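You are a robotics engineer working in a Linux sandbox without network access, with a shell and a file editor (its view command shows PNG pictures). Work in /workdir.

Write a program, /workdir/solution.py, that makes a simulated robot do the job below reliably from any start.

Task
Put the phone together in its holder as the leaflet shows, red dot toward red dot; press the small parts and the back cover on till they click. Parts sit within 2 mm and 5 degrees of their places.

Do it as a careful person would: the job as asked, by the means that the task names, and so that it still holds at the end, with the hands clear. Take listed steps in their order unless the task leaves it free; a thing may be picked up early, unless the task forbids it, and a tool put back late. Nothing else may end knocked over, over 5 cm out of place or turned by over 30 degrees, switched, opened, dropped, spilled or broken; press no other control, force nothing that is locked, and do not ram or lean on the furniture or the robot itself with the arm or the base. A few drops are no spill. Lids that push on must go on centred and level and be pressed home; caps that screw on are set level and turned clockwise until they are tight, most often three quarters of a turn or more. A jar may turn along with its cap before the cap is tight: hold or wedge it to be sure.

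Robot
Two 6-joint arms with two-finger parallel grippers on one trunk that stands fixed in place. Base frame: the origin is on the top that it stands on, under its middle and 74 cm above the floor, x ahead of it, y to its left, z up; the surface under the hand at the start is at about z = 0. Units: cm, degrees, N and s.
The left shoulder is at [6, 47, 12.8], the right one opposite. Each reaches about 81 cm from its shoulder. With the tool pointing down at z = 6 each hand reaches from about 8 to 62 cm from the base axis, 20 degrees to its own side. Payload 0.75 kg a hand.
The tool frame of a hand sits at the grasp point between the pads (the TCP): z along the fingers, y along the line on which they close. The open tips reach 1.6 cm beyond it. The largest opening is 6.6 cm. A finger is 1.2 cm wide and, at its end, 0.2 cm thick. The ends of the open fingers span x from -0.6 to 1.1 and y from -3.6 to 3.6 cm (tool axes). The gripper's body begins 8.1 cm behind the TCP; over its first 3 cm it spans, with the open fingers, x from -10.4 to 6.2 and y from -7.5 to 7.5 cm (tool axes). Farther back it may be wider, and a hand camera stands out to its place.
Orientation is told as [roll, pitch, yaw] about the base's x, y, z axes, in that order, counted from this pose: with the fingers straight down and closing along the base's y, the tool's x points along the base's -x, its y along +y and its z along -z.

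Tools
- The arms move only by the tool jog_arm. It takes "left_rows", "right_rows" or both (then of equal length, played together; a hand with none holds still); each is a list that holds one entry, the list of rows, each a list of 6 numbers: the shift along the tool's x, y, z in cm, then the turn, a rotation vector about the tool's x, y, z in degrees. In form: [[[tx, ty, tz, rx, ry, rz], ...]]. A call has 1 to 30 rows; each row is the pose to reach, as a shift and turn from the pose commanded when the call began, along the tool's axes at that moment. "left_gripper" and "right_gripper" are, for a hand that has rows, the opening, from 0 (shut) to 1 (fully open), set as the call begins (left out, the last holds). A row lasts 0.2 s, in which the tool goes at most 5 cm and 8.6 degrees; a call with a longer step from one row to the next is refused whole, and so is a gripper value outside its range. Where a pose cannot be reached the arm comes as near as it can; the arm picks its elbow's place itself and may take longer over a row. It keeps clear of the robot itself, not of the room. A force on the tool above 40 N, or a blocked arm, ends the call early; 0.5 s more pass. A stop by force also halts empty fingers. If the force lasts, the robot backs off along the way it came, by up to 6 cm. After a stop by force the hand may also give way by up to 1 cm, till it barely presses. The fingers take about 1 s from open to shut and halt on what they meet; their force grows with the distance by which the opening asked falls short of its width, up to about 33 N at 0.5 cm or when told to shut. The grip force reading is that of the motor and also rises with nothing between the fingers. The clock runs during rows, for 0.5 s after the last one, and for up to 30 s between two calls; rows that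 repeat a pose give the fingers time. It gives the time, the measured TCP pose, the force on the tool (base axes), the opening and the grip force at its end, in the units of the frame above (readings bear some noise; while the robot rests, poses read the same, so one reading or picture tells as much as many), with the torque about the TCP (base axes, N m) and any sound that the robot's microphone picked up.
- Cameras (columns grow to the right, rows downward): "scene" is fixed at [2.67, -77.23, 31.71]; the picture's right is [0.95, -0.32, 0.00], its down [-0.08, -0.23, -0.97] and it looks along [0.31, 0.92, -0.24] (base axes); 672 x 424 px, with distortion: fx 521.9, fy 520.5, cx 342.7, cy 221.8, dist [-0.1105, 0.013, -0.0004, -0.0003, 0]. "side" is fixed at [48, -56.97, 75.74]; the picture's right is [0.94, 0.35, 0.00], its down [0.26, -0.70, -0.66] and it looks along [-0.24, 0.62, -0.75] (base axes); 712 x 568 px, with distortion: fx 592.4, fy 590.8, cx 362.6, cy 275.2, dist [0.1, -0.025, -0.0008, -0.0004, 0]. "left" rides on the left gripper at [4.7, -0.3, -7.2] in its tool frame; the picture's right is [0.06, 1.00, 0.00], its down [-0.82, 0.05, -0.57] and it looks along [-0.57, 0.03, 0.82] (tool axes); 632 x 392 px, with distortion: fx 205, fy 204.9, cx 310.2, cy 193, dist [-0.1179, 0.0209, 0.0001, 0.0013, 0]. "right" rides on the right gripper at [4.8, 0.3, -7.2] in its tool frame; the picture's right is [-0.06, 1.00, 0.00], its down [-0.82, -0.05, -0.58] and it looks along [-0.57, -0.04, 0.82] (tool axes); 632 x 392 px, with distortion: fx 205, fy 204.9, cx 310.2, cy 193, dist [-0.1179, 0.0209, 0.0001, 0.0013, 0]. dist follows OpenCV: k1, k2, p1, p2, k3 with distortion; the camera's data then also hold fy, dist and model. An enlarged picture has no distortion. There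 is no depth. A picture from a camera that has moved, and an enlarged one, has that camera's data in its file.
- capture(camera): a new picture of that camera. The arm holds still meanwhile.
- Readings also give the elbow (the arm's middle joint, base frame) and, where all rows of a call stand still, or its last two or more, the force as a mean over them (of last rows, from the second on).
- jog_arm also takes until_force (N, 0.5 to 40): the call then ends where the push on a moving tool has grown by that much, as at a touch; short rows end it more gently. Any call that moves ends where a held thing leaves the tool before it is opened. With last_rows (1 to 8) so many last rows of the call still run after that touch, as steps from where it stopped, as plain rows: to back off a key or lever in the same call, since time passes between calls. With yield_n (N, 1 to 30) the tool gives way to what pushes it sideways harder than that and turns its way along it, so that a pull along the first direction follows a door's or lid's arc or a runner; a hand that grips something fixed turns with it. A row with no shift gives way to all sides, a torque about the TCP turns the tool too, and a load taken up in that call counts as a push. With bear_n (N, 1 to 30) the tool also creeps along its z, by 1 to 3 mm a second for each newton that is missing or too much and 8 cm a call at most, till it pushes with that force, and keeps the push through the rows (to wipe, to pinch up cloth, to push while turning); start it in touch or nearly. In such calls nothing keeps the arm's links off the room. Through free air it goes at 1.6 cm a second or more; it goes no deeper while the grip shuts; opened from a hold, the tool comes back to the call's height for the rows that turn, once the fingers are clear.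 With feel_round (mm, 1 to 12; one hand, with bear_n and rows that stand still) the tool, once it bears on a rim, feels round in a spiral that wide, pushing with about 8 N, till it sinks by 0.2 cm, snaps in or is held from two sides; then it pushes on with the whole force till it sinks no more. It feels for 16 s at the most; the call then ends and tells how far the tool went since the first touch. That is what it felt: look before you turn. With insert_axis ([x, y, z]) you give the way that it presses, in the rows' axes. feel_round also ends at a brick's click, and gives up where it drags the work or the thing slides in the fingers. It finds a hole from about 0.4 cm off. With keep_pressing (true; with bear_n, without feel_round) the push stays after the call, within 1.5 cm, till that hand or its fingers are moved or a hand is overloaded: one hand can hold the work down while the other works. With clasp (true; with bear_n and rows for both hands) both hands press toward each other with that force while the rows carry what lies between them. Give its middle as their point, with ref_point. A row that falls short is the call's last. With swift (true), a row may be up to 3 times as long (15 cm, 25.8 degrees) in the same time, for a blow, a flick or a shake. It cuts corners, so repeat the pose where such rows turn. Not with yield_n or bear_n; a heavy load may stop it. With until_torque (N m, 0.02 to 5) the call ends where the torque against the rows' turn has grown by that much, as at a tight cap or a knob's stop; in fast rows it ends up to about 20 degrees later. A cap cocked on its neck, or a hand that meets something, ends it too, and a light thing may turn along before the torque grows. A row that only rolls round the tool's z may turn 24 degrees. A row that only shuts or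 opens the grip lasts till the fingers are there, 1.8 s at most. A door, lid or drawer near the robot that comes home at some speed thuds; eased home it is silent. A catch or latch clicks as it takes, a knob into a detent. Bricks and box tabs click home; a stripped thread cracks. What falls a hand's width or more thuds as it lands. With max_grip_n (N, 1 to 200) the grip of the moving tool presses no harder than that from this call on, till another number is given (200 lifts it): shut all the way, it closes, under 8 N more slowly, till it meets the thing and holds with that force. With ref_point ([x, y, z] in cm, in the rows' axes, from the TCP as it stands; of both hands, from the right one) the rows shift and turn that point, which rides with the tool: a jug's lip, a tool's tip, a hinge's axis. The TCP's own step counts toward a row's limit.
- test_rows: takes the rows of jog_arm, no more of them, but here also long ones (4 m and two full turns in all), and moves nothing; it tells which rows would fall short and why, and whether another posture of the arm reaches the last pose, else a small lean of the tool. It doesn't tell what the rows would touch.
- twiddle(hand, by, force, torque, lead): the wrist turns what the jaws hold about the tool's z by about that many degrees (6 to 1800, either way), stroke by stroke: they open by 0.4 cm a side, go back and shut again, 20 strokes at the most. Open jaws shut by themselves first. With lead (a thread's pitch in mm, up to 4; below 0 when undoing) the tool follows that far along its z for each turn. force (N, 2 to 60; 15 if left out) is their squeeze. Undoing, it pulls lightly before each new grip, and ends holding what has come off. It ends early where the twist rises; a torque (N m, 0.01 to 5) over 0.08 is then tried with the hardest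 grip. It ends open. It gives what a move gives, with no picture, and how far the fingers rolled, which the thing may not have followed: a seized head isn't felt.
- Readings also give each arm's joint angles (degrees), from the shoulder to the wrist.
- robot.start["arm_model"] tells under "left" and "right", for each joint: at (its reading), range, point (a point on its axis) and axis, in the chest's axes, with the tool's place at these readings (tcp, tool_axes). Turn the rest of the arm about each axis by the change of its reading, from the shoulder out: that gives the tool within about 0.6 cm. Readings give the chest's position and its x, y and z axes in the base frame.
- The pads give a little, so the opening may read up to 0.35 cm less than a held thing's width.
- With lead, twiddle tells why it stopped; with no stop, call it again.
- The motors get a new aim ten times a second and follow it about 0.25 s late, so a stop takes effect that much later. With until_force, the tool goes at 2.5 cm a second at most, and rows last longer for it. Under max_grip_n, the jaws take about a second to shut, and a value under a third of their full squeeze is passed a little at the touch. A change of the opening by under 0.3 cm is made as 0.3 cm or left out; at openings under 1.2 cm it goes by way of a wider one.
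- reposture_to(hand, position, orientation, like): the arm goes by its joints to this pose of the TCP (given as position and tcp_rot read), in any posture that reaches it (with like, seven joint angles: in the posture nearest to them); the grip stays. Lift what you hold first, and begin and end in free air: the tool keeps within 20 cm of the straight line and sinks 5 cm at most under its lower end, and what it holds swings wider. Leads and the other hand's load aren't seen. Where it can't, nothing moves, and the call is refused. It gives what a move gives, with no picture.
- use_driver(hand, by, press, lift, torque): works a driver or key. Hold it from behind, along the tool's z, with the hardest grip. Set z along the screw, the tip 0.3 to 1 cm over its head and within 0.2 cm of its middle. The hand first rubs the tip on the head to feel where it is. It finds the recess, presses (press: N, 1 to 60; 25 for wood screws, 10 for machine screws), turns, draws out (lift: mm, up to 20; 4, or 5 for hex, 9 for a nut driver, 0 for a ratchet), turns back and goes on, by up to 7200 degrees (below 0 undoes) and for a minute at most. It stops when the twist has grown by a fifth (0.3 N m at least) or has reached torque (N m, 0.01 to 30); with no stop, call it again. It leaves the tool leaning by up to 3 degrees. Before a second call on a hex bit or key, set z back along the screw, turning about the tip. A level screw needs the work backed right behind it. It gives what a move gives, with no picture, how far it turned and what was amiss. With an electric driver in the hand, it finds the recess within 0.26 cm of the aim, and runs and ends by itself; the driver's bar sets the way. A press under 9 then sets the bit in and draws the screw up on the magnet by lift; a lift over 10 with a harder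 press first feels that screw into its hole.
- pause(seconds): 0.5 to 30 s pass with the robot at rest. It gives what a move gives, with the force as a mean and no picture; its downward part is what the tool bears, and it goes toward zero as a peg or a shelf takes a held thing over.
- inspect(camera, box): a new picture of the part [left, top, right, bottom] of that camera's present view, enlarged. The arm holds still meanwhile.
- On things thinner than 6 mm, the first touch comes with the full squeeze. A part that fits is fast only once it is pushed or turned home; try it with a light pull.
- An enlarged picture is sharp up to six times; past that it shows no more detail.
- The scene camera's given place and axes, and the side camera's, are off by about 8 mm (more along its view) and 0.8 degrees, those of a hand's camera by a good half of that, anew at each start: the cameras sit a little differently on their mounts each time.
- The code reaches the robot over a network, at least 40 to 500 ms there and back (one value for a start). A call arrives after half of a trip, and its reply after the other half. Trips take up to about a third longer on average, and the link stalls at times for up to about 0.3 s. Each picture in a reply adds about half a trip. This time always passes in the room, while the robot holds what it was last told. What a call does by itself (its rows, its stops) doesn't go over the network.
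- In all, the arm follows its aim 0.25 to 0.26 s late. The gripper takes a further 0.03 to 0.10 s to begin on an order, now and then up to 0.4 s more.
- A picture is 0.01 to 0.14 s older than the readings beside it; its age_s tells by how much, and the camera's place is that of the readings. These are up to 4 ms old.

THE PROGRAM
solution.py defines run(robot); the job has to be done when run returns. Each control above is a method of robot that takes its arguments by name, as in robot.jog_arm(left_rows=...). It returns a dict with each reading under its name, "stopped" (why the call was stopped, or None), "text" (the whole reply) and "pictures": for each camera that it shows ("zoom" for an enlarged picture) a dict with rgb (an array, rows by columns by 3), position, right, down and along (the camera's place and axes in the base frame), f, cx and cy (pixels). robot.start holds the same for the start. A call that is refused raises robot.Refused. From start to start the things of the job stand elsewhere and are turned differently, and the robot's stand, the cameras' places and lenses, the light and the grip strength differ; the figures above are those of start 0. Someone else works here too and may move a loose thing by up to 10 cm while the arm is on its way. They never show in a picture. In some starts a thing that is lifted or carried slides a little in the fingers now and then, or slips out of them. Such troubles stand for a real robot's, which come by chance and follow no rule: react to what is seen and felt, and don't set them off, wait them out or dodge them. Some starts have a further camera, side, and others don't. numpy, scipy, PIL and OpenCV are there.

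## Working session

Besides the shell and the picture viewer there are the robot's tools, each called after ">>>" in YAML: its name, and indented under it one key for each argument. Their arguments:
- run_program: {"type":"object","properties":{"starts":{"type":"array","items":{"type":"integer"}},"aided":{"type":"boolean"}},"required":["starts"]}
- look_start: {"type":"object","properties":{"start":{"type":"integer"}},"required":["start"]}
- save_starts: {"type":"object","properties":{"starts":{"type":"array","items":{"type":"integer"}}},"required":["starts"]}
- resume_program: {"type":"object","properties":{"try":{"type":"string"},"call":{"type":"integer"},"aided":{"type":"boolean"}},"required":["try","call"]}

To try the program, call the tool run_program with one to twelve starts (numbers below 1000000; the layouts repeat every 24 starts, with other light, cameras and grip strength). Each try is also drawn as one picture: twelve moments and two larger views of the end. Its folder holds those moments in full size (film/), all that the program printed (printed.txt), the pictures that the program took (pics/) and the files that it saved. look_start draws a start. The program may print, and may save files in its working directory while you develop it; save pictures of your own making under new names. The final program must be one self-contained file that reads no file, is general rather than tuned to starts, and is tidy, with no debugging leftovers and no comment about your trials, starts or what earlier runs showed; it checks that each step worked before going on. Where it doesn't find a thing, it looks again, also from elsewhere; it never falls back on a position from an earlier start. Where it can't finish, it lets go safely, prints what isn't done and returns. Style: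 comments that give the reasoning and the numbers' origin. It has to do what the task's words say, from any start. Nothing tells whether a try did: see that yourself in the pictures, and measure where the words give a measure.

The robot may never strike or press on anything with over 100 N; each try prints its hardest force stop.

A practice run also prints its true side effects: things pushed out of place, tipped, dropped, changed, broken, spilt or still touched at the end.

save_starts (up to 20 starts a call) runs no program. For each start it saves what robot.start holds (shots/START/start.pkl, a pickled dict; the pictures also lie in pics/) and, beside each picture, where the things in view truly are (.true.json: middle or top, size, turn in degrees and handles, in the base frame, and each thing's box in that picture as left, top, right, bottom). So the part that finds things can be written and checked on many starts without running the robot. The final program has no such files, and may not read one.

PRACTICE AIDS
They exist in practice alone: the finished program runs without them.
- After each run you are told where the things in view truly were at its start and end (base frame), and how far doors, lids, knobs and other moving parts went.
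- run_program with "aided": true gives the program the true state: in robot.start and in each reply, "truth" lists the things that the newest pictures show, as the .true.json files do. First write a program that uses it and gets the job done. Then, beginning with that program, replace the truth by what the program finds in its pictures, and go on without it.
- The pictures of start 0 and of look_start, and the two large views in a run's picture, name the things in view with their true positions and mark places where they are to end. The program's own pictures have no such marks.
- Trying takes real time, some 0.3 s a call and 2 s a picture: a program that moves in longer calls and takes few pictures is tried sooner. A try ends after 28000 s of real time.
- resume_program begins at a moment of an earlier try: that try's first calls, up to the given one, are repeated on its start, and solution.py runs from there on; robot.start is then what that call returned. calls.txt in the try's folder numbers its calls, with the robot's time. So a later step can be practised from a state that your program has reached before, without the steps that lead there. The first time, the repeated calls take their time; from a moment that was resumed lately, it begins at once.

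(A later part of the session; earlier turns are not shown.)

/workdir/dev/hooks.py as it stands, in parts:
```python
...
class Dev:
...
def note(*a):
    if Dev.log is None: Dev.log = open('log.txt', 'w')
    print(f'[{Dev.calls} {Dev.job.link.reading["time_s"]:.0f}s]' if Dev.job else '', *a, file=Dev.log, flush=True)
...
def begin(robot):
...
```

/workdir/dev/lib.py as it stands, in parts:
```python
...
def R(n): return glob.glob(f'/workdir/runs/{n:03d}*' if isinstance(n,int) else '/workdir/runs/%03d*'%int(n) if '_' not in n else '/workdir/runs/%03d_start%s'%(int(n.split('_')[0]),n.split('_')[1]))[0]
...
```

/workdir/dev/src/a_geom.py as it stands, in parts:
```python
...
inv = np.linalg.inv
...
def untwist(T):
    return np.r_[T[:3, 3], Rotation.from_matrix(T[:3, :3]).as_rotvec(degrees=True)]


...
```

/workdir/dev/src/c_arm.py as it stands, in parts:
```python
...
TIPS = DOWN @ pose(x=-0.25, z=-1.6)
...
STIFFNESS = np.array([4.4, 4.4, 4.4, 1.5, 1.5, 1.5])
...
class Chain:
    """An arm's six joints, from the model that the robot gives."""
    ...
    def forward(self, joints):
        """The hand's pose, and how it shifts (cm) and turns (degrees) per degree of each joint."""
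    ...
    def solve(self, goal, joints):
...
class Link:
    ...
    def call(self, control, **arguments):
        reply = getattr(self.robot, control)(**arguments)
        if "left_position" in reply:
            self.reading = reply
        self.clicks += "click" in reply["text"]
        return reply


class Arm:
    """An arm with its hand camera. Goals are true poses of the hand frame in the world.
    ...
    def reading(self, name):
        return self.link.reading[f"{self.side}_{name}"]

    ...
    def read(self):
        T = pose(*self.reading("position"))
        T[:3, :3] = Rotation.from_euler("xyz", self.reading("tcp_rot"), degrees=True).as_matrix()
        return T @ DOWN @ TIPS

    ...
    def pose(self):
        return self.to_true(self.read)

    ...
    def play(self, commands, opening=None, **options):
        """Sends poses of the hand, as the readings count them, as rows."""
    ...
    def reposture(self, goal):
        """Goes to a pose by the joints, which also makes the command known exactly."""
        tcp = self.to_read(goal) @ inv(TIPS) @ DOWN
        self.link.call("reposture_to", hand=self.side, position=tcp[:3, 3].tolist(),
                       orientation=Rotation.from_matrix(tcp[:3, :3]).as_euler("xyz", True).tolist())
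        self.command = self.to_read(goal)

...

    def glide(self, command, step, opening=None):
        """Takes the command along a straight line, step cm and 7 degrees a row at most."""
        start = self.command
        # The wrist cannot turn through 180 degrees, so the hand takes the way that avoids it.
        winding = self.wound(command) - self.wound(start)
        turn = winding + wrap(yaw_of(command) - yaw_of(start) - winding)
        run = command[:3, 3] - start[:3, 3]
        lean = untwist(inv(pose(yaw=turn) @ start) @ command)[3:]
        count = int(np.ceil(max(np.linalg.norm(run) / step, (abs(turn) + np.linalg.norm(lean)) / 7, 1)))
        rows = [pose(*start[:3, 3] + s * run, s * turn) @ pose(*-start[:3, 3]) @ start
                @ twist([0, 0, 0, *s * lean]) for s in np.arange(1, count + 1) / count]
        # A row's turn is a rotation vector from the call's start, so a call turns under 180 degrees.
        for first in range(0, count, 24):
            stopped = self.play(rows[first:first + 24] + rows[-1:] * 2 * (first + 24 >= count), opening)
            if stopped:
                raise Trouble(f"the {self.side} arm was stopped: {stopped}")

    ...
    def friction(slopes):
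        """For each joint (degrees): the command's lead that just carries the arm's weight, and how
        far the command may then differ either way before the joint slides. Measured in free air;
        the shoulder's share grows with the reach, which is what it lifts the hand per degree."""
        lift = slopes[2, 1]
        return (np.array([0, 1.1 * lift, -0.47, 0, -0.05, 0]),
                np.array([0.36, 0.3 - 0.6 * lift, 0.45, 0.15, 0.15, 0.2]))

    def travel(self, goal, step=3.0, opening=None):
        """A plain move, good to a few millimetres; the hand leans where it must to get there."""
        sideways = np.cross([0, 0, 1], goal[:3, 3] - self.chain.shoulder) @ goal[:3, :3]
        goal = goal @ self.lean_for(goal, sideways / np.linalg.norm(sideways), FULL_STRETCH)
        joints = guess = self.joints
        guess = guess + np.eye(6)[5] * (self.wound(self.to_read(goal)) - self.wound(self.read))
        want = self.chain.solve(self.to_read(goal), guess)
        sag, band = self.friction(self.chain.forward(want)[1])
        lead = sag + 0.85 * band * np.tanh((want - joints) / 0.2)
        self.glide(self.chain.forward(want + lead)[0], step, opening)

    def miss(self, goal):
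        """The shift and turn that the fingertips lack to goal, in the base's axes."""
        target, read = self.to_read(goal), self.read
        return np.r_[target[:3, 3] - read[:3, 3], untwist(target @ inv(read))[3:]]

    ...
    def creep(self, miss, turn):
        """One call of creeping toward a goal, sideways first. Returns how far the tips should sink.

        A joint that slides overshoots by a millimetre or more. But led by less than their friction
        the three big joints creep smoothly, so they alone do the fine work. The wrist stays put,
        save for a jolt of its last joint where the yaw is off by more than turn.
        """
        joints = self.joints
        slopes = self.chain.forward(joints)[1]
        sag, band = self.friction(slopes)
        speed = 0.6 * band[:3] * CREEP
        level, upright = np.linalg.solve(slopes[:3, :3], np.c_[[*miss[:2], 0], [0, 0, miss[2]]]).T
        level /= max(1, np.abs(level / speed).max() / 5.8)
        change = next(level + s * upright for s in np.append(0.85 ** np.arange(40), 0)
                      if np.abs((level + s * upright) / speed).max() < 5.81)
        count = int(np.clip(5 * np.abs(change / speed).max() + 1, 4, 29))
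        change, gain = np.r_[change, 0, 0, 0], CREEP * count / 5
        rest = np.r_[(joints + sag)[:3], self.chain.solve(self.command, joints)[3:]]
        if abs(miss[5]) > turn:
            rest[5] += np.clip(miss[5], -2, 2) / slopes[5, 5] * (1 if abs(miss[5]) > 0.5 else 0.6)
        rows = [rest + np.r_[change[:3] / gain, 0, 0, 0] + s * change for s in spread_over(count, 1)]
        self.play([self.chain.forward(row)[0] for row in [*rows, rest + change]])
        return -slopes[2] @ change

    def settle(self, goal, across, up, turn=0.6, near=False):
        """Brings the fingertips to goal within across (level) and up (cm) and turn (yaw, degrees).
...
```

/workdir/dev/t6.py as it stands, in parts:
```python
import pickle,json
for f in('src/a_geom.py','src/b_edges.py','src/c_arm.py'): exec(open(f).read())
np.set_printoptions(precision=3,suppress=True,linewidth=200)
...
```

```bash
cd /workdir/dev; cat src/b_edges.py src/e_find.py; cat hooks.py mk3.py r1.py r2.py lib.py ov.py sum.py
```

```text
# ---------------------------------------------------------------- edge models

# How the inside of an outline differs from its outside, as a direction in RGB. Only the sign along
# this direction is used, so the light's brightness and colour do not matter. ANY takes every step.
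BLUE = np.array([-1.0, 0.0, 1.0]) / np.sqrt(2)
LIGHT = np.ones(3) / np.sqrt(3)
RED = np.array([2.0, -1.0, -1.0]) / np.sqrt(6)
GREEN = np.array([-1.0, 2.0, -1.0]) / np.sqrt(6)
WARM, DARK, ANY = -BLUE, -LIGHT, np.zeros(3)
GRAIN = 6.0  # grey levels: smaller steps are the camera's noise


def spread_over(length, step):
    count = int(np.ceil(length / step - 0.05))
    return (np.arange(count) + 0.5) / max(count, 1)


class Outline:
    """A rectangle with round corners (a circle where they meet), as points on its edge.

    z is one height, or two for an upright side: the height of the edge that shows on the sides
    that face the camera, and on the others. That is (foot, top) for a block, (top, foot) for a pit.
    """

    def __init__(self, x, y, length, width, radius, z, contrast, step=0.1, corners=True):
        a, b = length / 2 - radius, width / 2 - radius
        spots, normals = [], []
        for k, (cx, cy, run) in enumerate([(a, b, b), (-a, b, a), (-a, -b, b), (a, -b, a)]):
            n = np.array([np.cos(k * np.pi / 2), np.sin(k * np.pi / 2)])
            for s in spread_over(2 * run, step):
                spots.append([cx, cy] + radius * n + 2 * run * s * np.array([n[1], -n[0]]))
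                normals.append(n)
            for s in spread_over(radius * np.pi / 2 if corners else 0, step):
                n = np.array([np.cos((k + s) * np.pi / 2), np.sin((k + s) * np.pi / 2)])
                spots.append([cx, cy] + radius * n)
                normals.append(n)
        spots, count = np.array(spots) + [x, y], len(spots)
        self.near, self.far = (np.c_[spots, np.full(count, height)] for height in np.resize(z, 2))
        self.along = np.cross([0, 0, 1.0], np.c_[normals, np.zeros(count)])
        self.contrast = np.tile(contrast, (count, 1))


class Edge:
    """A straight edge that, seen from above, has the thing on its left."""

    def __init__(self, start, end, contrast, step=0.1):
        run = np.subtract(end, start)
        self.near = self.far = start + np.outer(spread_over(np.linalg.norm(run), step), run)
        self.along = np.tile(run / np.linalg.norm(run), (len(self.far), 1))
        self.contrast = np.tile(contrast, (len(self.far), 1))


class Shape:
    """A rigid thing: its outlines, and boxes (x, y, length, width, foot, top) that hide others."""

    def __init__(self, outlines, boxes=()):
        self.near, self.far, self.along, self.contrast = (
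            np.vstack([getattr(outline, name) for outline in outlines])
            for name in ("near", "far", "along", "contrast"))
        self.outward = np.cross(self.along, [0, 0, 1.0])
        self.boxes = [(np.array([x - a / 2, y - b / 2, z0]), np.array([x + a / 2, y + b / 2, z1]))
                      for x, y, a, b, z0, z1 in boxes]

    def hides(self, eye, points, margin):
        """Which points lie behind a box, seen from eye; all in this shape's own frame."""
        hidden = np.zeros(len(points), bool)
        ray = eye - points
        ray[np.abs(ray) < 1e-9] = 1e-9
        grow = np.array([margin, margin, 0.0]) - 0.015  # a box does not hide its own edges
        for low, high in self.boxes:
            t0, t1 = (low - grow - points) / ray, (high + grow - points) / ray
            enter, leave = np.minimum(t0, t1).max(1), np.maximum(t0, t1).min(1)
            hidden |= (enter < leave) & (leave > 0) & (enter < 1)
        return hidden


# ---------------------------------------------------------------- pictures

class View:
    """An enlarged picture, which has no distortion, and the pose that its camera is taken to have."""

    def __init__(self, picture, camera):
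        self.rgb = np.asarray(picture["rgb"])[..., :3].astype(np.float32)
        self.f, self.centre = picture["f"], np.array([picture["cx"], picture["cy"]])
        self.pose = camera
        self.size = np.array(self.rgb.shape[1::-1])
        self.masked = np.zeros(self.rgb.shape[:2], np.uint8)

    def without(self, bodies):
        """This view with the outlines of these (shape, pose) pairs masked."""
        view, cover = copy.copy(self), np.zeros_like(self.masked)
        for shape, T in bodies:
            pixels = self.project(apply(T, np.vstack([shape.near, shape.far, shape.far * [1, 1, 0]])))
            cv2.fillConvexPoly(cover, cv2.convexHull(np.clip(pixels, -9999, 9999).astype(np.int32)), 1)
        view.masked = self.masked | cv2.dilate(cover, np.ones((7, 7), np.uint8))
        return view

    def local(self, points):
        return (points - self.pose[:3, 3]) @ self.pose[:3, :3]

    def project(self, points):
        local = self.local(points)
        return self.centre + self.f * local[..., :2] / np.maximum(local[..., 2:], 0.1)

    def colours(self, pixels):
        pixels = pixels.astype(np.float32)
        return cv2.remap(self.rgb, pixels[..., 0], pixels[..., 1], cv2.INTER_LINEAR,
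                         borderMode=cv2.BORDER_REPLICATE)

    def free(self, pixels):
        """Which pixels lie in the picture and not on the fingers."""
        inside = ((pixels > 3) & (pixels < self.size - 4)).all(-1)
        u, v = np.moveaxis(np.where(inside[..., None], pixels, 0).round().astype(int), -1, 0)
        return inside & (self.masked[v, u] == 0)

    def edges(self, bodies, others=()):
        """The visible edge points of (shape, pose) pairs: place, direction and contrast."""
        found, eye = [], self.pose[:3, 3]
        blockers = [(shape, T, inv(T)) for shape, T in [*bodies, *others] if shape.boxes]
        for shape, T in bodies:
            facing = ((apply(inv(T), eye) - shape.far) * shape.outward).sum(1) > 0
            points = apply(T, np.where(facing[:, None], shape.near, shape.far))
            keep = self.free(self.project(points))
            for other, U, back in blockers:
                margin = 0 if other is shape and U is T else 0.04
                keep[keep] = ~other.hides(apply(back, eye), apply(back, points[keep]), margin)
            found.append((points[keep], shape.along[keep] @ T[:3, :3].T, shape.contrast[keep]))
        return [np.vstack(column) for column in zip(*found)]

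    def across(self, points, along):
        """The pixels of edge points and their outward normals in the picture."""
        pixels = self.project(points)
        step = self.project(points + 0.01 * along) - pixels
        step /= np.linalg.norm(step, axis=1, keepdims=True) + 1e-12
        return pixels, np.c_[-step[:, 1], step[:, 0]]

    def steps(self, pixels, normals, contrast, reach):
        """Where within reach (pixels) along each normal the colour steps most, and how strongly."""
        if not len(pixels):
            return np.zeros(0), np.zeros(0)
        offsets = np.arange(-reach - 2.5, reach + 2.6, 0.5)
        line = pixels[:, None] + offsets[:, None] * normals[:, None]
        side = np.c_[normals[:, 1], -normals[:, 0]][:, None]
        profile = sum(self.colours(line + s * side) for s in (-1.2, 0, 1.2)) / 3
        fall = (profile[:, :-4] + profile[:, 1:-3] - profile[:, 3:-1] - profile[:, 4:]) / 2
        strength = np.where(contrast.any(1)[:, None], np.einsum("nkc,nc->nk", fall, contrast),
                            np.linalg.norm(fall, axis=2))
        offsets, middle = offsets[3:-3], strength[:, 1:-1]
        peak = (middle >= strength[:, :-2]) & (middle > strength[:, 2:]) & self.free(line[:, 3:-3])
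        worth = np.where(peak, np.sqrt(np.maximum(middle, 0)), 0)
        best = (worth * np.exp(-0.5 * (offsets / reach) ** 2)).argmax(1)
        row = np.arange(len(best))
        left, mid, right = (strength[row, best + i] for i in range(3))
        fine = 0.25 * (left - right) / np.minimum(left - 2 * mid + right, -1e-6)
        return offsets[best] + np.clip(fine, -0.5, 0.5), worth[row, best] ** 2

    def match(self, bodies, others, pivot, reach):
        """For each visible edge point: how far the picture's edge lies off it (pixels), that
        edge's strength, and the pixels that the point moves per cm and degree about pivot."""
        points, along, contrast = self.edges(bodies, others)
        pixels, normals = self.across(points, along)
        local = self.local(points)
        pull = np.c_[normals, -(normals * local[:, :2]).sum(1) / local[:, 2]] * self.f / local[:, 2:]
        pull = pull @ self.pose[:3, :3].T
        turn = np.radians(np.cross(points - pivot[:3, 3], pull))
        slopes = np.c_[pull @ pivot[:3, :3], turn @ pivot[:3, :3]]
        return (*self.steps(pixels, normals, contrast, reach), slopes)


def fit(views, bodies, pivot, doubt, reaches, others=()):
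    """Moves the bodies as one onto the edges in the views; others only hide them.

    doubt says how far the given poses may be off (3 in cm, 3 in degrees, in the frame pivot), and
    reaches holds the search widths in pixels, coarse to fine. Returns the move and the share of
    the visible edge points that were then found within a pixel.
    """
    move, prior = np.eye(4), np.diag(1 / np.square(doubt))
    for reach in reaches:
        moved = [(shape, move @ T) for shape, T in bodies]
        matches = [view.match(moved, others, move @ pivot, reach) for view in views]
        offset, strength, J = (np.concatenate(column) for column in zip(*matches))
        if len(offset) < 12:
            return np.eye(4), 0.0
        so_far = untwist(inv(pivot) @ move @ pivot)
        # Neighbouring points share their errors, so each counts for less than its own scatter.
        trust = np.clip((strength - GRAIN) / (3 * GRAIN), 0, 1) / max(0.7, reach / 4) ** 2
        change = np.zeros(6)
        for width in np.geomspace(1.5 * reach, max(1.0, reach / 3), 5):
            weight = trust * np.maximum(0, 1 - ((offset - J @ change) / width) ** 2) ** 2
            change = np.linalg.solve(J.T @ (weight[:, None] * J) + prior,
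                                     J.T @ (weight * offset) - prior @ so_far)
        move = move @ pivot @ twist(change) @ inv(pivot)
    return move, np.mean((np.abs(offset - J @ change) < 1.0) & (strength > GRAIN))


def likeliest_place(view, length, width, z, side):
    """Where a blue rectangle of this size lies at height z, as (score, level pose), or roughly so.

    The picture is laid flat on a grid; the score is the share of a band inside the rectangle's
    edge that is blue and of a band outside it that is not. side keeps to one half of the table.
    """
    cell = 0.5
    xs, ys = np.arange(-5, 65, cell), np.arange(-60, 60, cell)
    grid = np.stack([*np.meshgrid(xs, ys, indexing="ij"), np.full((len(xs), len(ys)), z)], -1)
    pixels = view.project(grid)
    colour = view.colours(pixels)
    blue = (colour[..., 2] - colour[..., 0]) > 0.15 * colour.sum(-1) + 2
    flat = (np.where(blue, 1, -1) * view.free(pixels)).astype(np.float32)
    u, v = np.meshgrid(*[np.arange(-40, 41) * cell] * 2, indexing="ij")
    best = (-1, None)
    for yaw in range(-180, 0, 4):
        c, s = np.cos(np.radians(yaw)), np.sin(np.radians(yaw))
        out = np.maximum(np.abs(c * u + s * v) - length / 2, np.abs(c * v - s * u) - width / 2)
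        bands = np.float32((out > -2) & (out < 0)) - np.float32((out > 0) & (out < 1.5))
        score = cv2.filter2D(flat, -1, bands, borderType=cv2.BORDER_CONSTANT) / np.abs(bands).sum()
        score[:, side * ys < 0] = -1
        i, j = np.unravel_index(score.argmax(), score.shape)
        if score[i, j] > best[0]:
            best = score[i, j], pose(xs[i], ys[j], 0, yaw)
    return best


# ======== development hooks
import pickle, base64, os, sys, traceback, zlib
np.set_printoptions(precision=2, suppress=True, linewidth=200)
class Dev:
    calls = 0; pics = 0; log = None; job = None; seen = []; raw = []
def note(*a):
    if Dev.log is None: Dev.log = open('log.txt', 'w')
    print(f'[{Dev.calls} {Dev.job.link.reading["time_s"]:.0f}s]' if Dev.job else '', *a, file=Dev.log, flush=True)
_call = Link.call
def call(self, control, **k):
    r = _call(self, control, **k); Dev.calls += 1
    extra = [l for l in r['text'].split('\n') if not l.startswith(('left', 'right', 'chest', 'time_s'))]
    if control != 'inspect' and (extra or r.get('stopped')): note('   REPLY', control, r.get('stopped'), extra, [k for k in r if not k.startswith(('left', 'right', 'chest', 'time_s', 'text', 'stopped'))])
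    return r
Link.call = call
def overlay(view, bodies, others, tag):
    im = np.clip(view.rgb, 0, 255).astype('u1').copy(); clean = im.copy()
    p, a, c = view.edges(bodies, others)
    if len(p):
        px, n = view.across(p, a); off, st = view.steps(px, n, c, 3)
        for q, o, s in zip(px, off, st):
            cv2.circle(im, (int(q[0] * 16), int(q[1] * 16)), 12, (0, 255, 0) if abs(o) < 1 and s > GRAIN else (255, 0, 255), -1, cv2.LINE_AA, 4)
    cv2.putText(im, f'{Dev.pics} c{Dev.calls} {tag}', (4, im.shape[0] - 6), 0, .5, (255, 255, 0), 1, cv2.LINE_AA)
    os.makedirs('ov', exist_ok=True); cv2.imwrite(f'ov/{Dev.pics:04d}.jpg', im[..., ::-1], [1, 88]); Dev.pics += 1
    return Dev.pics - 1
_fit = fit
def fit(views, bodies, pivot, doubt, reaches, others=()):
    move, share = _fit(views, bodies, pivot, doubt, reaches, others)
    Dev.last = (views, [(s, move @ T) for s, T in bodies], others, share, untwist(inv(pivot) @ move @ pivot)); return move, share
def wrapm(cls, name, after):
    f = getattr(cls, name)
    def g(self, *a, **k):
        c = Dev.calls; r = f(self, *a, **k); after(self, r, Dev.calls - c, *a, **k); return r
    setattr(cls, name, g)
def after_look(job, r, n, arm, site, *a, **k):
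    ids = [overlay(v, job.bodies(site), [], 'look') for v in r]
    note('  look', arm.side, site.name, ids, 'share %.2f' % Dev.last[3], 'n', sum(len(v.edges(job.bodies(site))[0]) for v in r), 'shift', arm.shift, 'turn', untwist(arm.turn)[3:], 'tips z %.2f' % arm.pose[2, 3])
def after_locate(job, r, n, arm, site, *a, **k):
    note('  locate', arm.side, site.name, r, overlay(Dev.last[0][0], job.bodies(site), [], 'locate') if site.local is not None else '', 'share %.2f' % Dev.last[3], 'shift', arm.shift, 'turn', untwist(arm.turn)[3:])
def after_measure(job, r, n, arm, views, thing, *a, **k):
    v, b, o, s, m = Dev.last
    note('  measure', thing.name, 'in', getattr(thing.base, 'name', 'hand'), overlay(v[-1], b, o, 'measure'), 'share %.2f' % s, 'move', m, 'local', untwist(inv(thing.local)) if thing.base is arm else untwist(thing.local))
def after_settle(arm, r, n, goal, *a, **k):
    note('  settle', r, n, 'calls', np.array(a), k, 'z %.2f' % goal[2, 3], 'miss', arm.pose[:3, 3] - goal[:3, 3], untwist(inv(goal) @ arm.pose)[3:].round(1), 'F', arm.reading('contact_force'))
def after_grip(arm, r, n, *a, **k): note('  grip', a, k, arm.reading('opening'), arm.reading('gripper_force'), 'F', arm.reading('contact_force'))
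wrapm(Job, 'look', after_look); wrapm(Job, 'locate', after_locate); wrapm(Job, 'survey', after_locate); wrapm(Job, 'measure', after_measure)
_play = Arm.play
def play(self, commands, *a, **k):
    q0 = self.joints; r = _play(self, commands, *a, **k); q = self.joints
    Dev.raw.append((Dev.calls, self.side, sys._getframe(1).f_code.co_name, q0, self.chain.solve(commands[0], q), self.chain.solve(commands[-1], q), q, len(commands), self.link.reading['time_s'], self.chain.forward(q), self.reading('contact_force')))
    if sys._getframe(1).f_code.co_name == 'push': note('     push', self.pose[:3, 3], self.reading('contact_force'))
    return r
Arm.play = play
wrapm(Arm, 'settle', after_settle); wrapm(Arm, 'grip', after_grip)
def checkpoint(job, tag):
    A = {s: {k: getattr(a, k) for k in ('mount', 'shift', 'turn', 'errors', 'command')} for s, a in job.arms.items()}
    T = {n: (None if t.base is None else t.base.name if isinstance(t.base, Thing) else '@' + t.base.side, t.local) for n, t in job.things.items()}
    st = Dev.start
    start = {k: v for k, v in st.items() if k not in ('pictures', 'truth')}; start['pictures'] = {s: {k: (v if k != 'rgb' else np.zeros(v.shape[:2] + (0,))) for k, v in st['pictures'][s].items()} for s in job.arms}
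    pickle.dump(Dev.raw, open('raw.pkl', 'wb'))
    pickle.dump(dict(A=A, T=T, start=start, calls=Dev.calls), open(f'cp_{Dev.calls}.pkl', 'wb')); note('== checkpoint', Dev.calls, tag)
def begin(robot):
    if RESUME is None:
        Dev.start = robot.start; Dev.job = Job(robot); return Dev.job
    c = pickle.loads(zlib.decompress(base64.b64decode(RESUME)))
    class R:
        start = start0 = c['start']; Refused = robot.Refused
        def __getattr__(s, k): return getattr(robot, k)
    Dev.start = c['start']; job = Dev.job = Job(R()); Dev.calls = c['calls']
    job.link.reading = robot.start if 'left_position' in robot.start else None
    if job.link.reading is None: job.link.call('pause', seconds=0.5)
    for s, a in job.arms.items(): a.__dict__.update(c['A'][s])
    for n, (b, l) in c['T'].items(): job.things[n].base = None if b is None else job.arms[b[1:]] if b[0] == '@' else job.things[b]; job.things[n].local = l
    return job
import sys,glob,base64,zlib
# usage: mk3.py main.py [checkpoint]
s=''.join(open(f).read() for f in sorted(glob.glob('/workdir/dev/src/*.py')))
if len(sys.argv)>1:
    s+=open('/workdir/dev/hooks.py').read()
    s+='RESUME = %r\n'%(base64.b64encode(zlib.compress(open(sys.argv[2],'rb').read())).decode() if len(sys.argv)>2 else None)
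    s+=open('/workdir/dev/'+sys.argv[1]).read()
compile(s,'s','exec'); open('/workdir/solution.py','w').write(s)
def run(robot):
    job=begin(robot)
    if RESUME is None: job.prepare()
    todo=[s for s in STEPS[:LAST] if getattr(job.things[s.name].site,'name','')!='holder']
    try:
      for step in todo:
        a=job.arms[step.board]
        if job.things[step.name].base is not a:
            checkpoint(job,'pick '+step.name)
            if step.width>6: job.rehearse(a,step)
            note('picked',job.pick(a,step))
        checkpoint(job,'place '+step.name); note('placed',job.place(a,step))
        for spot in step.presses: checkpoint(job,'press '+step.name); note('pressed',job.press(a,step,spot))
    finally: checkpoint(job,'end')
LAST=2
def run(robot):
    job=begin(robot); a=job.arms['right']; a.reposture(pose(28,-42,22)); job.arms['left'].reposture(pose(28,42,22))
    G=pose(28.9,3.4,5,66); a.travel(pose(z=2)@G); a.reposture(pose(z=2)@G); a.travel(G)
    q0=a.joints; sag,band=a.friction(a.chain.forward(q0)[1]); out={}
    a.play([a.chain.forward(q0+sag)[0]]*3)
    def step(tag,rows):
        job.link.call('jog_arm',right_rows=[rows]); 
        out.setdefault(tag,[]).append(np.r_[a.joints-q0,a.reading('contact_force'),a.reading('torque')])
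    Z=[0,0,0,0,0,0]
    for k in range(12): step('still',[Z])
    for s in (1e-4,.003,.02,.1):
        for k in range(12): step('y%g'%s,[[0,s*(-1)**k,0,0,0,0]])
    for k in range(12): step('back',[[0,.3,0,0,0,0],Z,Z])
    for k in range(12): step('backroll',[[0,0,0,0,0,2],Z,Z])
    for k in range(12): step('many',[[0,.002*(i+1)*(-1)**k,0,0,0,0] for i in range(10)])
    for k in range(12): step('still2',[Z]*10)
    pickle.dump(out,open('rec.pkl','wb'))
import glob,pickle,json,os
exec(''.join(open(f).read() for f in sorted(glob.glob('/workdir/dev/src/*.py'))))
np.set_printoptions(legacy="1.25",precision=3,suppress=True,linewidth=200)
from PIL import Image
def R(n): return glob.glob(f'/workdir/runs/{n:03d}*' if isinstance(n,int) else '/workdir/runs/%03d*'%int(n) if '_' not in n else '/workdir/runs/%03d_start%s'%(int(n.split('_')[0]),n.split('_')[1]))[0]
def cp(n,c): return pickle.load(open(f'{R(n)}/cp_{c}.pkl','rb'))
def pic(f):
    j=json.load(open(f[:-4]+'.json')); j['rgb']=np.array(Image.open(f)); return j
def zooms(n): return sorted(glob.glob(R(n)+'/pics/*zoom.png'),key=lambda f:int(os.path.basename(f).split('_')[0]))
import sys,glob,cv2,numpy as np
from mont import mont
run=glob.glob(f'/workdir/runs/{sys.argv[1]}*')[0]
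ims=[cv2.imread(f'{run}/ov/{i:04d}.jpg')[...,::-1] for i in eval('list(['+sys.argv[2]+'])')]
mont(ims,int(sys.argv[3]) if len(sys.argv)>3 else 2,'/workdir/dev/m.png',None,float(sys.argv[4]) if len(sys.argv)>4 else 1)
import sys,re,glob
for f in sorted(glob.glob('/workdir/runs/%03d*/log.txt'%int(sys.argv[1]))):
    print(f.split('/')[-2],' '.join((m[0][0] if m[0]=='False' else '')+m[1] for m in re.findall(r'settle (\w+) (\d+) calls',open(f).read())))
```

View /workdir/start0/pics/000_side.png

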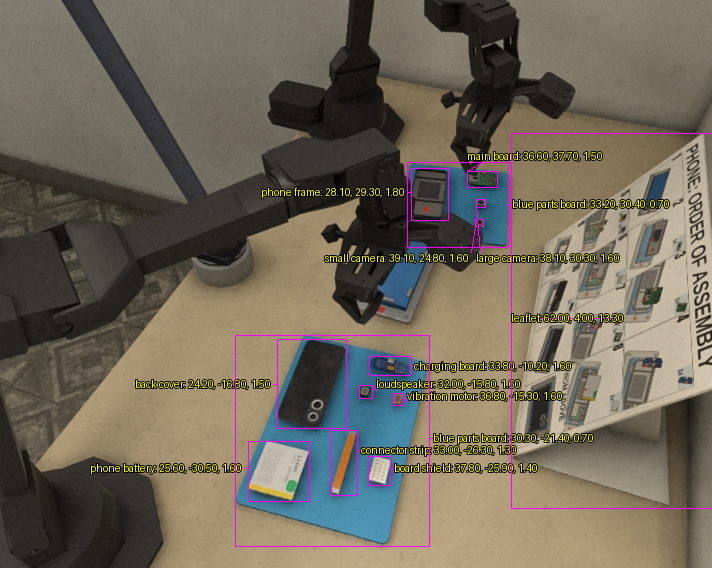

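```bash
cd /workdir/dev; cat > r2.py <<'EOF'
def run(robot):
    job=begin(robot); a=job.arms['right']; a.reposture(pose(28,-42,22)); job.arms['left'].reposture(pose(28,42,22))
    G=pose(28.9,3.4,5,66); a.travel(pose(z=2)@G); a.reposture(pose(z=2)@G); a.travel(G)
    q0=a.joints; sag,band=a.friction(a.chain.forward(q0)[1]); out={}
    C=a.chain.forward(q0+sag)[0]
    a.play([C]*3)
    def rec(tag):
        job.link.call('pause',seconds=2.0); q=a.joints
        out.setdefault(tag,[]).append((q,a.chain.forward(q),a.reading('contact_force'),a.reading('torque'),job.link.reading['time_s']))
    def step(tag,rows,**k):
        job.link.call('jog_arm',right_rows=[rows],**k); rec(tag)
    Z=[0,0,0,0,0,0]
    for k in range(8): step('still',[Z])
    for k in range(10): step('back',[[0,.2,0,0,0,0],Z,Z])
    for k in range(10): a.reposture(pose(x=0.1)@C); a.reposture(C); rec('repost')
    for k in range(10): step('force',[[0,.2,0,0,0,0],Z,Z],until_force=40)
    a.reposture(C)
    for k in range(10): step('swift',[[0,.2,0,0,0,0],Z,Z],swift=True)
    a.reposture(C)
    for k in range(10): step('yield',[[0,.2,0,0,0,0],Z,Z],yield_n=30)
    pickle.dump((out,a.chain.solve(C,q0)),open('rec.pkl','wb'))
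EOF
python3 mk3.py r2.py
```

```text
(no output)
```

>>> run_program:
  starts: [0]

```text
start 0: the program ran to its end; ended at 250 s after 134 calls; force stops 0; side effects: none; picture: runs/036_start0/film.png
truly, at the start (base frame, cm): phone frame middle [28.1, 29.3, 1.8], turned -79.0 degrees; main board middle [36.6, 37.7, 1.5], turned -79.0 degrees; charging board middle [33.8, -10.2, 1.6], turned -84.0 degrees; phone battery middle [25.6, -30.5, 1.6], turned -84.0 degrees; large camera middle [38.1, 30.3, 1.6], turned -79.0 degrees; small camera middle [39.1, 24.8, 1.6], turned -79.0 degrees; loudspeaker middle [32.0, -15.8, 1.6], turned -84.0 degrees; vibration motor middle [36.8, -15.3, 1.6], turned -84.0 degrees; board shield middle [37.8, -25.9, 1.4], turned -84.0 degrees; connector strip middle [33.0, -26.3, 1.3], turned -84.0 degrees; back cover middle [24.2, -16.8, 1.5], turned -84.0 degrees; blue parts board middle [30.3, -21.4, 0.7], turned -84.0 degrees; blue parts board middle [33.2, 30.4, 0.7], turned -79.0 degrees; leaflet middle [62.0, 4.0, 13.3], turned -87.0 degrees
truly, at the end (base frame, cm): phone frame middle [28.1, 29.3, 1.8], turned -79.0 degrees; main board middle [36.6, 37.7, 1.5], turned -79.0 degrees; charging board middle [33.8, -10.2, 1.6], turned -84.0 degrees; phone battery middle [25.6, -30.5, 1.6], turned -84.0 degrees; large camera middle [38.1, 30.3, 1.6], turned -79.0 degrees; small camera middle [39.1, 24.8, 1.6], turned -79.0 degrees; loudspeaker middle [32.0, -15.8, 1.6], turned -84.0 degrees; vibration motor middle [36.8, -15.3, 1.6], turned -84.0 degrees; board shield middle [37.8, -25.9, 1.4], turned -84.0 degrees; connector strip middle [33.0, -26.3, 1.3], turned -84.0 degrees; back cover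 middle [24.2, -16.8, 1.5], turned -84.0 degrees; blue parts board middle [30.3, -21.4, 0.7], turned -84.0 degrees; blue parts board middle [33.2, 30.4, 0.7], turned -79.0 degrees; leaflet middle [62.0, 4.0, 13.3], turned -87.0 degrees
```

```bash
cd /workdir/dev; cat > an3.py <<'EOF'
from lib import *
import sys
out,qc=pickle.load(open(R(int(sys.argv[1]))+'/rec.pkl','rb'))
np.set_printoptions(precision=2)
for tag,L in out.items():
    E=[];Q=[];X=[]
    for q,(T,S),F,M,t in L:
        tcp=(T@inv(TIPS))[:3,3]; F=np.array(F); M=np.array(M)+np.cross((tcp-T[:3,3])/100,F)
        tau=np.degrees(S[:3]).T@F/100+S[3:].T@M
        e=q-tau/STIFFNESS-qc; E.append(e); Q.append(q-qc); X.append(np.r_[S@e,S@(q-qc)])
    E=np.array(E);Q=np.array(Q);X=np.array(X)
    print(tag,'dt %.1f'%np.diff([l[4] for l in L]).mean(),'cmd mean',E.mean(0),'sd',E.std(0),'cart sd',X[:,:6].std(0),'actual sd',X[:,6:].std(0))
    if tag in sys.argv[2:]: print(np.c_[E,Q])
EOF
python3 an3.py 36 back
```

```text
still dt 3.6 cmd mean [-0.03  1.09  0.72  0.03 -0.27 -0.05] sd [0.09 0.04 0.09 0.11 0.07 0.03] cart sd [0.1  0.07 0.08 0.13 0.08 0.06] actual sd [0.02 0.02 0.02 0.03 0.05 0.  ]
back dt 4.0 cmd mean [-0.08  1.06  0.74  0.11 -0.18 -0.1 ] sd [0.06 0.12 0.16 0.06 0.19 0.01] cart sd [0.1  0.12 0.17 0.37 0.19 0.04] actual sd [0.02 0.04 0.04 0.08 0.04 0.  ]
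[[ 0.04  1.18  0.62  0.22 -0.31 -0.08 -0.07  1.11  0.63  0.1  -0.16 -0.08]
 [-0.11  1.04  0.44  0.08 -0.4  -0.11 -0.08  1.12  0.58  0.1  -0.11 -0.09]
 [-0.11  1.04  0.67  0.07 -0.27 -0.12 -0.09  1.07  0.69  0.1  -0.27 -0.1 ]
 [-0.03  0.92  0.82  0.17 -0.03 -0.08 -0.09  1.03  0.78  0.1  -0.32 -0.1 ]
 [-0.03  1.25  0.88  0.16  0.16 -0.09 -0.08  1.1   0.68  0.1  -0.2  -0.09]
 [-0.04  1.21  0.99  0.11  0.03 -0.1  -0.06  1.1   0.81  0.1  -0.32 -0.07]
 [-0.14  1.06  0.94  0.02 -0.14 -0.09 -0.07  1.07  0.87  0.1  -0.36 -0.08]
 [-0.14  0.83  0.66  0.03 -0.46 -0.11 -0.1   1.04  0.86  0.1  -0.21 -0.11]
 [-0.11  1.01  0.64  0.11 -0.31 -0.11 -0.1   1.07  0.74  0.1  -0.13 -0.11]
 [-0.1   1.07  0.77  0.1  -0.04 -0.08 -0.08  1.03  0.75  0.1  -0.   -0.09]]
repost dt 4.6 cmd mean [-0.04  1.06  0.59  0.14 -0.15 -0.1 ] sd [0.09 0.11 0.14 0.1  0.18 0.01] cart sd [0.12 0.11 0.14 0.28 0.16 0.08] actual sd [0.01 0.02 0.02 0.04 0.02 0.  ]
force dt 4.0 cmd mean [-0.06  1.13  0.5   0.11 -0.03 -0.09] sd [0.06 0.11 0.21 0.05 0.3  0.02] cart sd [0.11 0.18 0.19 0.52 0.25 0.06] actual sd [0.01 0.03 0.03 0.05 0.02 0.04]
swift dt 4.0 cmd mean [-0.01  1.15  0.59  0.12 -0.09 -0.13] sd [0.05 0.1  0.19 0.06 0.19 0.01] cart sd [0.09 0.14 0.17 0.38 0.18 0.04] actual sd [0.01 0.03 0.02 0.07 0.03 0.  ]
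yield dt 4.0 cmd mean [-0.04  1.07  0.7   0.09 -0.12 -0.03] sd [0.07 0.11 0.19 0.07 0.32 0.03] cart sd [0.11 0.2  0.19 0.55 0.25 0.05] actual sd [0.   0.01 0.01 0.   0.   0.03]
```

```bash
cd /workdir/dev; cat > r2.py <<'EOF'
def run(robot):
    job=begin(robot); a=job.arms['right']; a.reposture(pose(28,-42,22)); job.arms['left'].reposture(pose(28,42,22))
    out={}
    for name,G in (('far',pose(28.9,3.4,5,66)),('near',pose(28.9,-15,5,66))):
        a.travel(pose(z=2)@G); a.reposture(pose(z=2)@G); a.travel(G)
        C=a.command; U=pose(1,0,1.5)@C
        def rec(tag):
            job.link.call('pause',seconds=0.5); q=a.joints
            out.setdefault(name+tag,[]).append(np.r_[untwist(inv(C)@a.read),np.array(a.reading('joint angles'))[Chain.JOINTS],a.reading('contact_force'),a.reading('torque')])
        for tag,k in (('plain',{}),('force',dict(until_force=40)),('yield',dict(yield_n=30))):
            a.reposture(C)
            for i in range(8):
                a.play([pose(1*s,0,1.5*s)@C for s in (.5,1,1,1,.75,.5,.25,0,0,0)],**k); rec(tag)
        for i in range(8): a.reposture(U); a.reposture(C); rec('repost')
    pickle.dump(out,open('rec.pkl','wb'))
EOF
python3 mk3.py r2.py; cat > an3.py <<'EOF'
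from lib import *
import sys
out=pickle.load(open(R(int(sys.argv[1]))+'/rec.pkl','rb'))
np.set_printoptions(precision=2)
for tag,L in out.items():
    L=np.array(L)[1:]; print(tag,'mean',L[:,:6].mean(0),'sd',L[:,:6].std(0),L[:,6:12].std(0),L[:,12:].std(0))
    if tag in sys.argv[2:]: print(L)
EOF
```

```text
(no output)
```

>>> run_program:
  starts: [0]

```text
start 0: the program ran to its end; ended at 266 s after 158 calls; force stops 0; side effects: none; picture: runs/037_start0/film.png
truly, at the start (base frame, cm): phone frame middle [28.1, 29.3, 1.8], turned -79.0 degrees; main board middle [36.6, 37.7, 1.5], turned -79.0 degrees; charging board middle [33.8, -10.2, 1.6], turned -84.0 degrees; phone battery middle [25.6, -30.5, 1.6], turned -84.0 degrees; large camera middle [38.1, 30.3, 1.6], turned -79.0 degrees; small camera middle [39.1, 24.8, 1.6], turned -79.0 degrees; loudspeaker middle [32.0, -15.8, 1.6], turned -84.0 degrees; vibration motor middle [36.8, -15.3, 1.6], turned -84.0 degrees; board shield middle [37.8, -25.9, 1.4], turned -84.0 degrees; connector strip middle [33.0, -26.3, 1.3], turned -84.0 degrees; back cover middle [24.2, -16.8, 1.5], turned -84.0 degrees; blue parts board middle [30.3, -21.4, 0.7], turned -84.0 degrees; blue parts board middle [33.2, 30.4, 0.7], turned -79.0 degrees; leaflet middle [62.0, 4.0, 13.3], turned -87.0 degrees
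truly, at the end (base frame, cm): phone frame middle [28.1, 29.3, 1.8], turned -79.0 degrees; main board middle [36.6, 37.7, 1.5], turned -79.0 degrees; charging board middle [33.8, -10.2, 1.6], turned -84.0 degrees; phone battery middle [25.6, -30.5, 1.6], turned -84.0 degrees; large camera middle [38.1, 30.3, 1.6], turned -79.0 degrees; small camera middle [39.1, 24.8, 1.6], turned -79.0 degrees; loudspeaker middle [32.0, -15.8, 1.6], turned -84.0 degrees; vibration motor middle [36.8, -15.3, 1.6], turned -84.0 degrees; board shield middle [37.8, -25.9, 1.4], turned -84.0 degrees; connector strip middle [33.0, -26.3, 1.3], turned -84.0 degrees; back cover middle [24.2, -16.8, 1.5], turned -84.0 degrees; blue parts board middle [30.3, -21.4, 0.7], turned -84.0 degrees; blue parts board middle [33.2, 30.4, 0.7], turned -79.0 degrees; leaflet middle [62.0, 4.0, 13.3], turned -87.0 degrees
```

```bash
cd /workdir/dev; python3 an3.py 37 farplain
```

```text
farplain mean [-0.39 -0.34 -1.78  0.09  2.13 -0.01] sd [0.05 0.08 0.12 0.05 0.13 0.  ] [0.08 0.05 0.19 0.   0.14 0.05] [0.57 0.8  0.59 0.02 0.03 0.01]
[[-0.36 -0.4  -1.72  0.06  2.06 -0.01 65.3  46.5  48.8   0.   85.1  -0.8   2.7   6.    0.9  -0.04  0.05  0.07]
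 [-0.36 -0.45 -1.75  0.06  2.06 -0.01 65.2  46.5  48.9   0.   84.9  -0.8   2.    5.6   1.3  -0.06  0.01  0.04]
 [-0.35 -0.26 -1.76  0.06  2.06 -0.01 65.4  46.4  49.    0.   84.9  -0.7   3.6   7.5   0.3  -0.04 -0.03  0.05]
 [-0.46 -0.22 -1.86  0.06  2.26 -0.01 65.4  46.4  49.3   0.   84.8  -0.7   3.    6.2   0.3  -0.05 -0.01  0.06]
 [-0.34 -0.39 -1.59  0.06  1.96 -0.01 65.2  46.4  48.9   0.   85.   -0.8   2.    4.6  -0.2  -0.06  0.01  0.06]
 [-0.38 -0.31 -1.76  0.16  2.16 -0.01 65.3  46.5  48.9   0.   85.1  -0.7   3.3   6.1   0.2  -0.05  0.    0.05]
 [-0.47 -0.34 -2.02  0.16  2.36 -0.01 65.3  46.5  49.3   0.   84.7  -0.7   2.6   5.7  -0.6  -0.01 -0.03  0.03]]
farforce mean [-0.38 -0.29 -1.82  0.16  2.15 -0.01] sd [0.09 0.03 0.21 0.   0.12 0.  ] [0.05 0.08 0.47 0.   0.32 0.03] [0.6  0.71 0.74 0.01 0.03 0.01]
faryield mean [-0.39 -0.34 -1.83  0.16  2.16 -0.01] sd [0.02 0.02 0.07 0.   0.08 0.  ] [0.   0.05 0.1  0.   0.07 0.05] [0.48 1.01 0.38 0.02 0.02 0.01]
farrepost mean [-0.37 -0.33 -1.84  0.16  2.13 -0.01] sd [0.03 0.03 0.05 0.   0.07 0.  ] [0.   0.05 0.11 0.   0.06 0.05] [0.38 0.48 0.47 0.01 0.02 0.02]
nearplain mean [-0.24 -0.21 -0.52 -0.    0.82  0.01] sd [0.05 0.07 0.04 0.   0.06 0.  ] [0.11 0.   0.1  0.   0.09 0.1 ] [0.44 0.22 0.44 0.03 0.02 0.02]
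nearforce mean [-0.23 -0.22 -0.49  0.02  0.8  -0.04] sd [0.08 0.05 0.06 0.05 0.08 0.07] [0.09 0.05 0.21 0.05 0.15 0.07] [0.8  0.54 0.35 0.03 0.03 0.02]
nearyield mean [-0.22 -0.2  -0.5   0.1   0.9  -0.17] sd [0.02 0.02 0.02 0.   0.   0.03] [0.03 0.   0.05 0.   0.03 0.03] [0.43 0.52 0.4  0.01 0.02 0.01]
nearrepost mean [-0.2  -0.19 -0.49  0.12  0.86 -0.16] sd [0.02 0.02 0.01 0.05 0.05 0.05] [0.05 0.   0.05 0.   0.05 0.03] [0.46 0.56 0.61 0.02 0.02 0.02]
```

```bash
cd /workdir/dev; python3 - <<'EOF'
import re
s=open('src/c_arm.py').read()
s=s.replace('''        self.play([self.chain.forward(row)[0] for row in [*rows, rest + change]])
''','''        self.play([self.chain.forward(row)[0] for row in [*rows, rest + change]], yield_n=30)
''')
s=s.replace("def glide(self, command, step, opening=None):","def glide(self, command, step, opening=None, **options):")
s=s.replace("2 * (first + 24 >= count), opening)","2 * (first + 24 >= count), opening, **options)")
s=s.replace("self.glide(self.chain.forward(want + lead)[0], step, opening)","self.glide(self.chain.forward(want + lead)[0], step, opening, **({'yield_n': 30} if step < 1.6 else {}))")
open('src/c_arm.py','w').write(s)
EOF
cat > r2.py <<'EOF'
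def run(robot):
    job=begin(robot); a=job.arms['right']; a.reposture(pose(28,-42,22)); job.arms['left'].reposture(pose(28,42,22))
    rng=np.random.default_rng(1)
    for name,G in (('far',pose(28.9,3.4,5,66)),('near',pose(28.9,-15,5,66))):
        a.travel(pose(z=4)@G); a.reposture(a.command)
        for i in range(4):
            H=pose(*rng.normal(0,.3,3))@G@pose(yaw=rng.normal(0,2))
            a.travel(pose(*rng.normal(0,.3,2),2)@H,1.0)
            for k in range(3): a.travel(H,0.5); note('travel',name,k,a.miss(H))
            a.settle(H,0.02,0.03,0.25,near=True)
            a.settle(pose(z=-.4)@H,0.02,0.03,0.25,near=True)
    pickle.dump(Dev.raw,open('raw.pkl','wb'))
_creep=Arm.creep
def creep(self,miss,turn):
    note('      creep',miss); return _creep(self,miss,turn)
Arm.creep=creep
EOF
python3 mk3.py r2.py
```

```text
(no output)
```

>>> run_program:
  starts: [0]

```text
start 0: the program ran to its end; ended at 1696 s after 296 calls; force stops 0; side effects: none; picture: runs/038_start0/film.png
truly, at the start (base frame, cm): phone frame middle [28.1, 29.3, 1.8], turned -79.0 degrees; main board middle [36.6, 37.7, 1.5], turned -79.0 degrees; charging board middle [33.8, -10.2, 1.6], turned -84.0 degrees; phone battery middle [25.6, -30.5, 1.6], turned -84.0 degrees; large camera middle [38.1, 30.3, 1.6], turned -79.0 degrees; small camera middle [39.1, 24.8, 1.6], turned -79.0 degrees; loudspeaker middle [32.0, -15.8, 1.6], turned -84.0 degrees; vibration motor middle [36.8, -15.3, 1.6], turned -84.0 degrees; board shield middle [37.8, -25.9, 1.4], turned -84.0 degrees; connector strip middle [33.0, -26.3, 1.3], turned -84.0 degrees; back cover middle [24.2, -16.8, 1.5], turned -84.0 degrees; blue parts board middle [30.3, -21.4, 0.7],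 turned -84.0 degrees; blue parts board middle [33.2, 30.4, 0.7], turned -79.0 degrees; leaflet middle [62.0, 4.0, 13.3], turned -87.0 degrees
truly, at the end (base frame, cm): phone frame middle [28.1, 29.3, 1.8], turned -79.0 degrees; main board middle [36.6, 37.7, 1.5], turned -79.0 degrees; charging board middle [33.8, -10.2, 1.6], turned -84.0 degrees; phone battery middle [25.6, -30.5, 1.6], turned -84.0 degrees; large camera middle [38.1, 30.3, 1.6], turned -79.0 degrees; small camera middle [39.1, 24.8, 1.6], turned -79.0 degrees; loudspeaker middle [32.0, -15.8, 1.6], turned -84.0 degrees; vibration motor middle [36.8, -15.3, 1.6], turned -84.0 degrees; board shield middle [37.8, -25.9, 1.4], turned -84.0 degrees; connector strip middle [33.0, -26.3, 1.3], turned -84.0 degrees; back cover middle [24.2, -16.8, 1.5], turned -84.0 degrees; blue parts board middle [30.3, -21.4, 0.7], turned -84.0 degrees; blue parts board middle [33.2, 30.4, 0.7], turned -79.0 degrees; leaflet middle [62.0, 4.0, 13.3], turned -87.0 degrees
```

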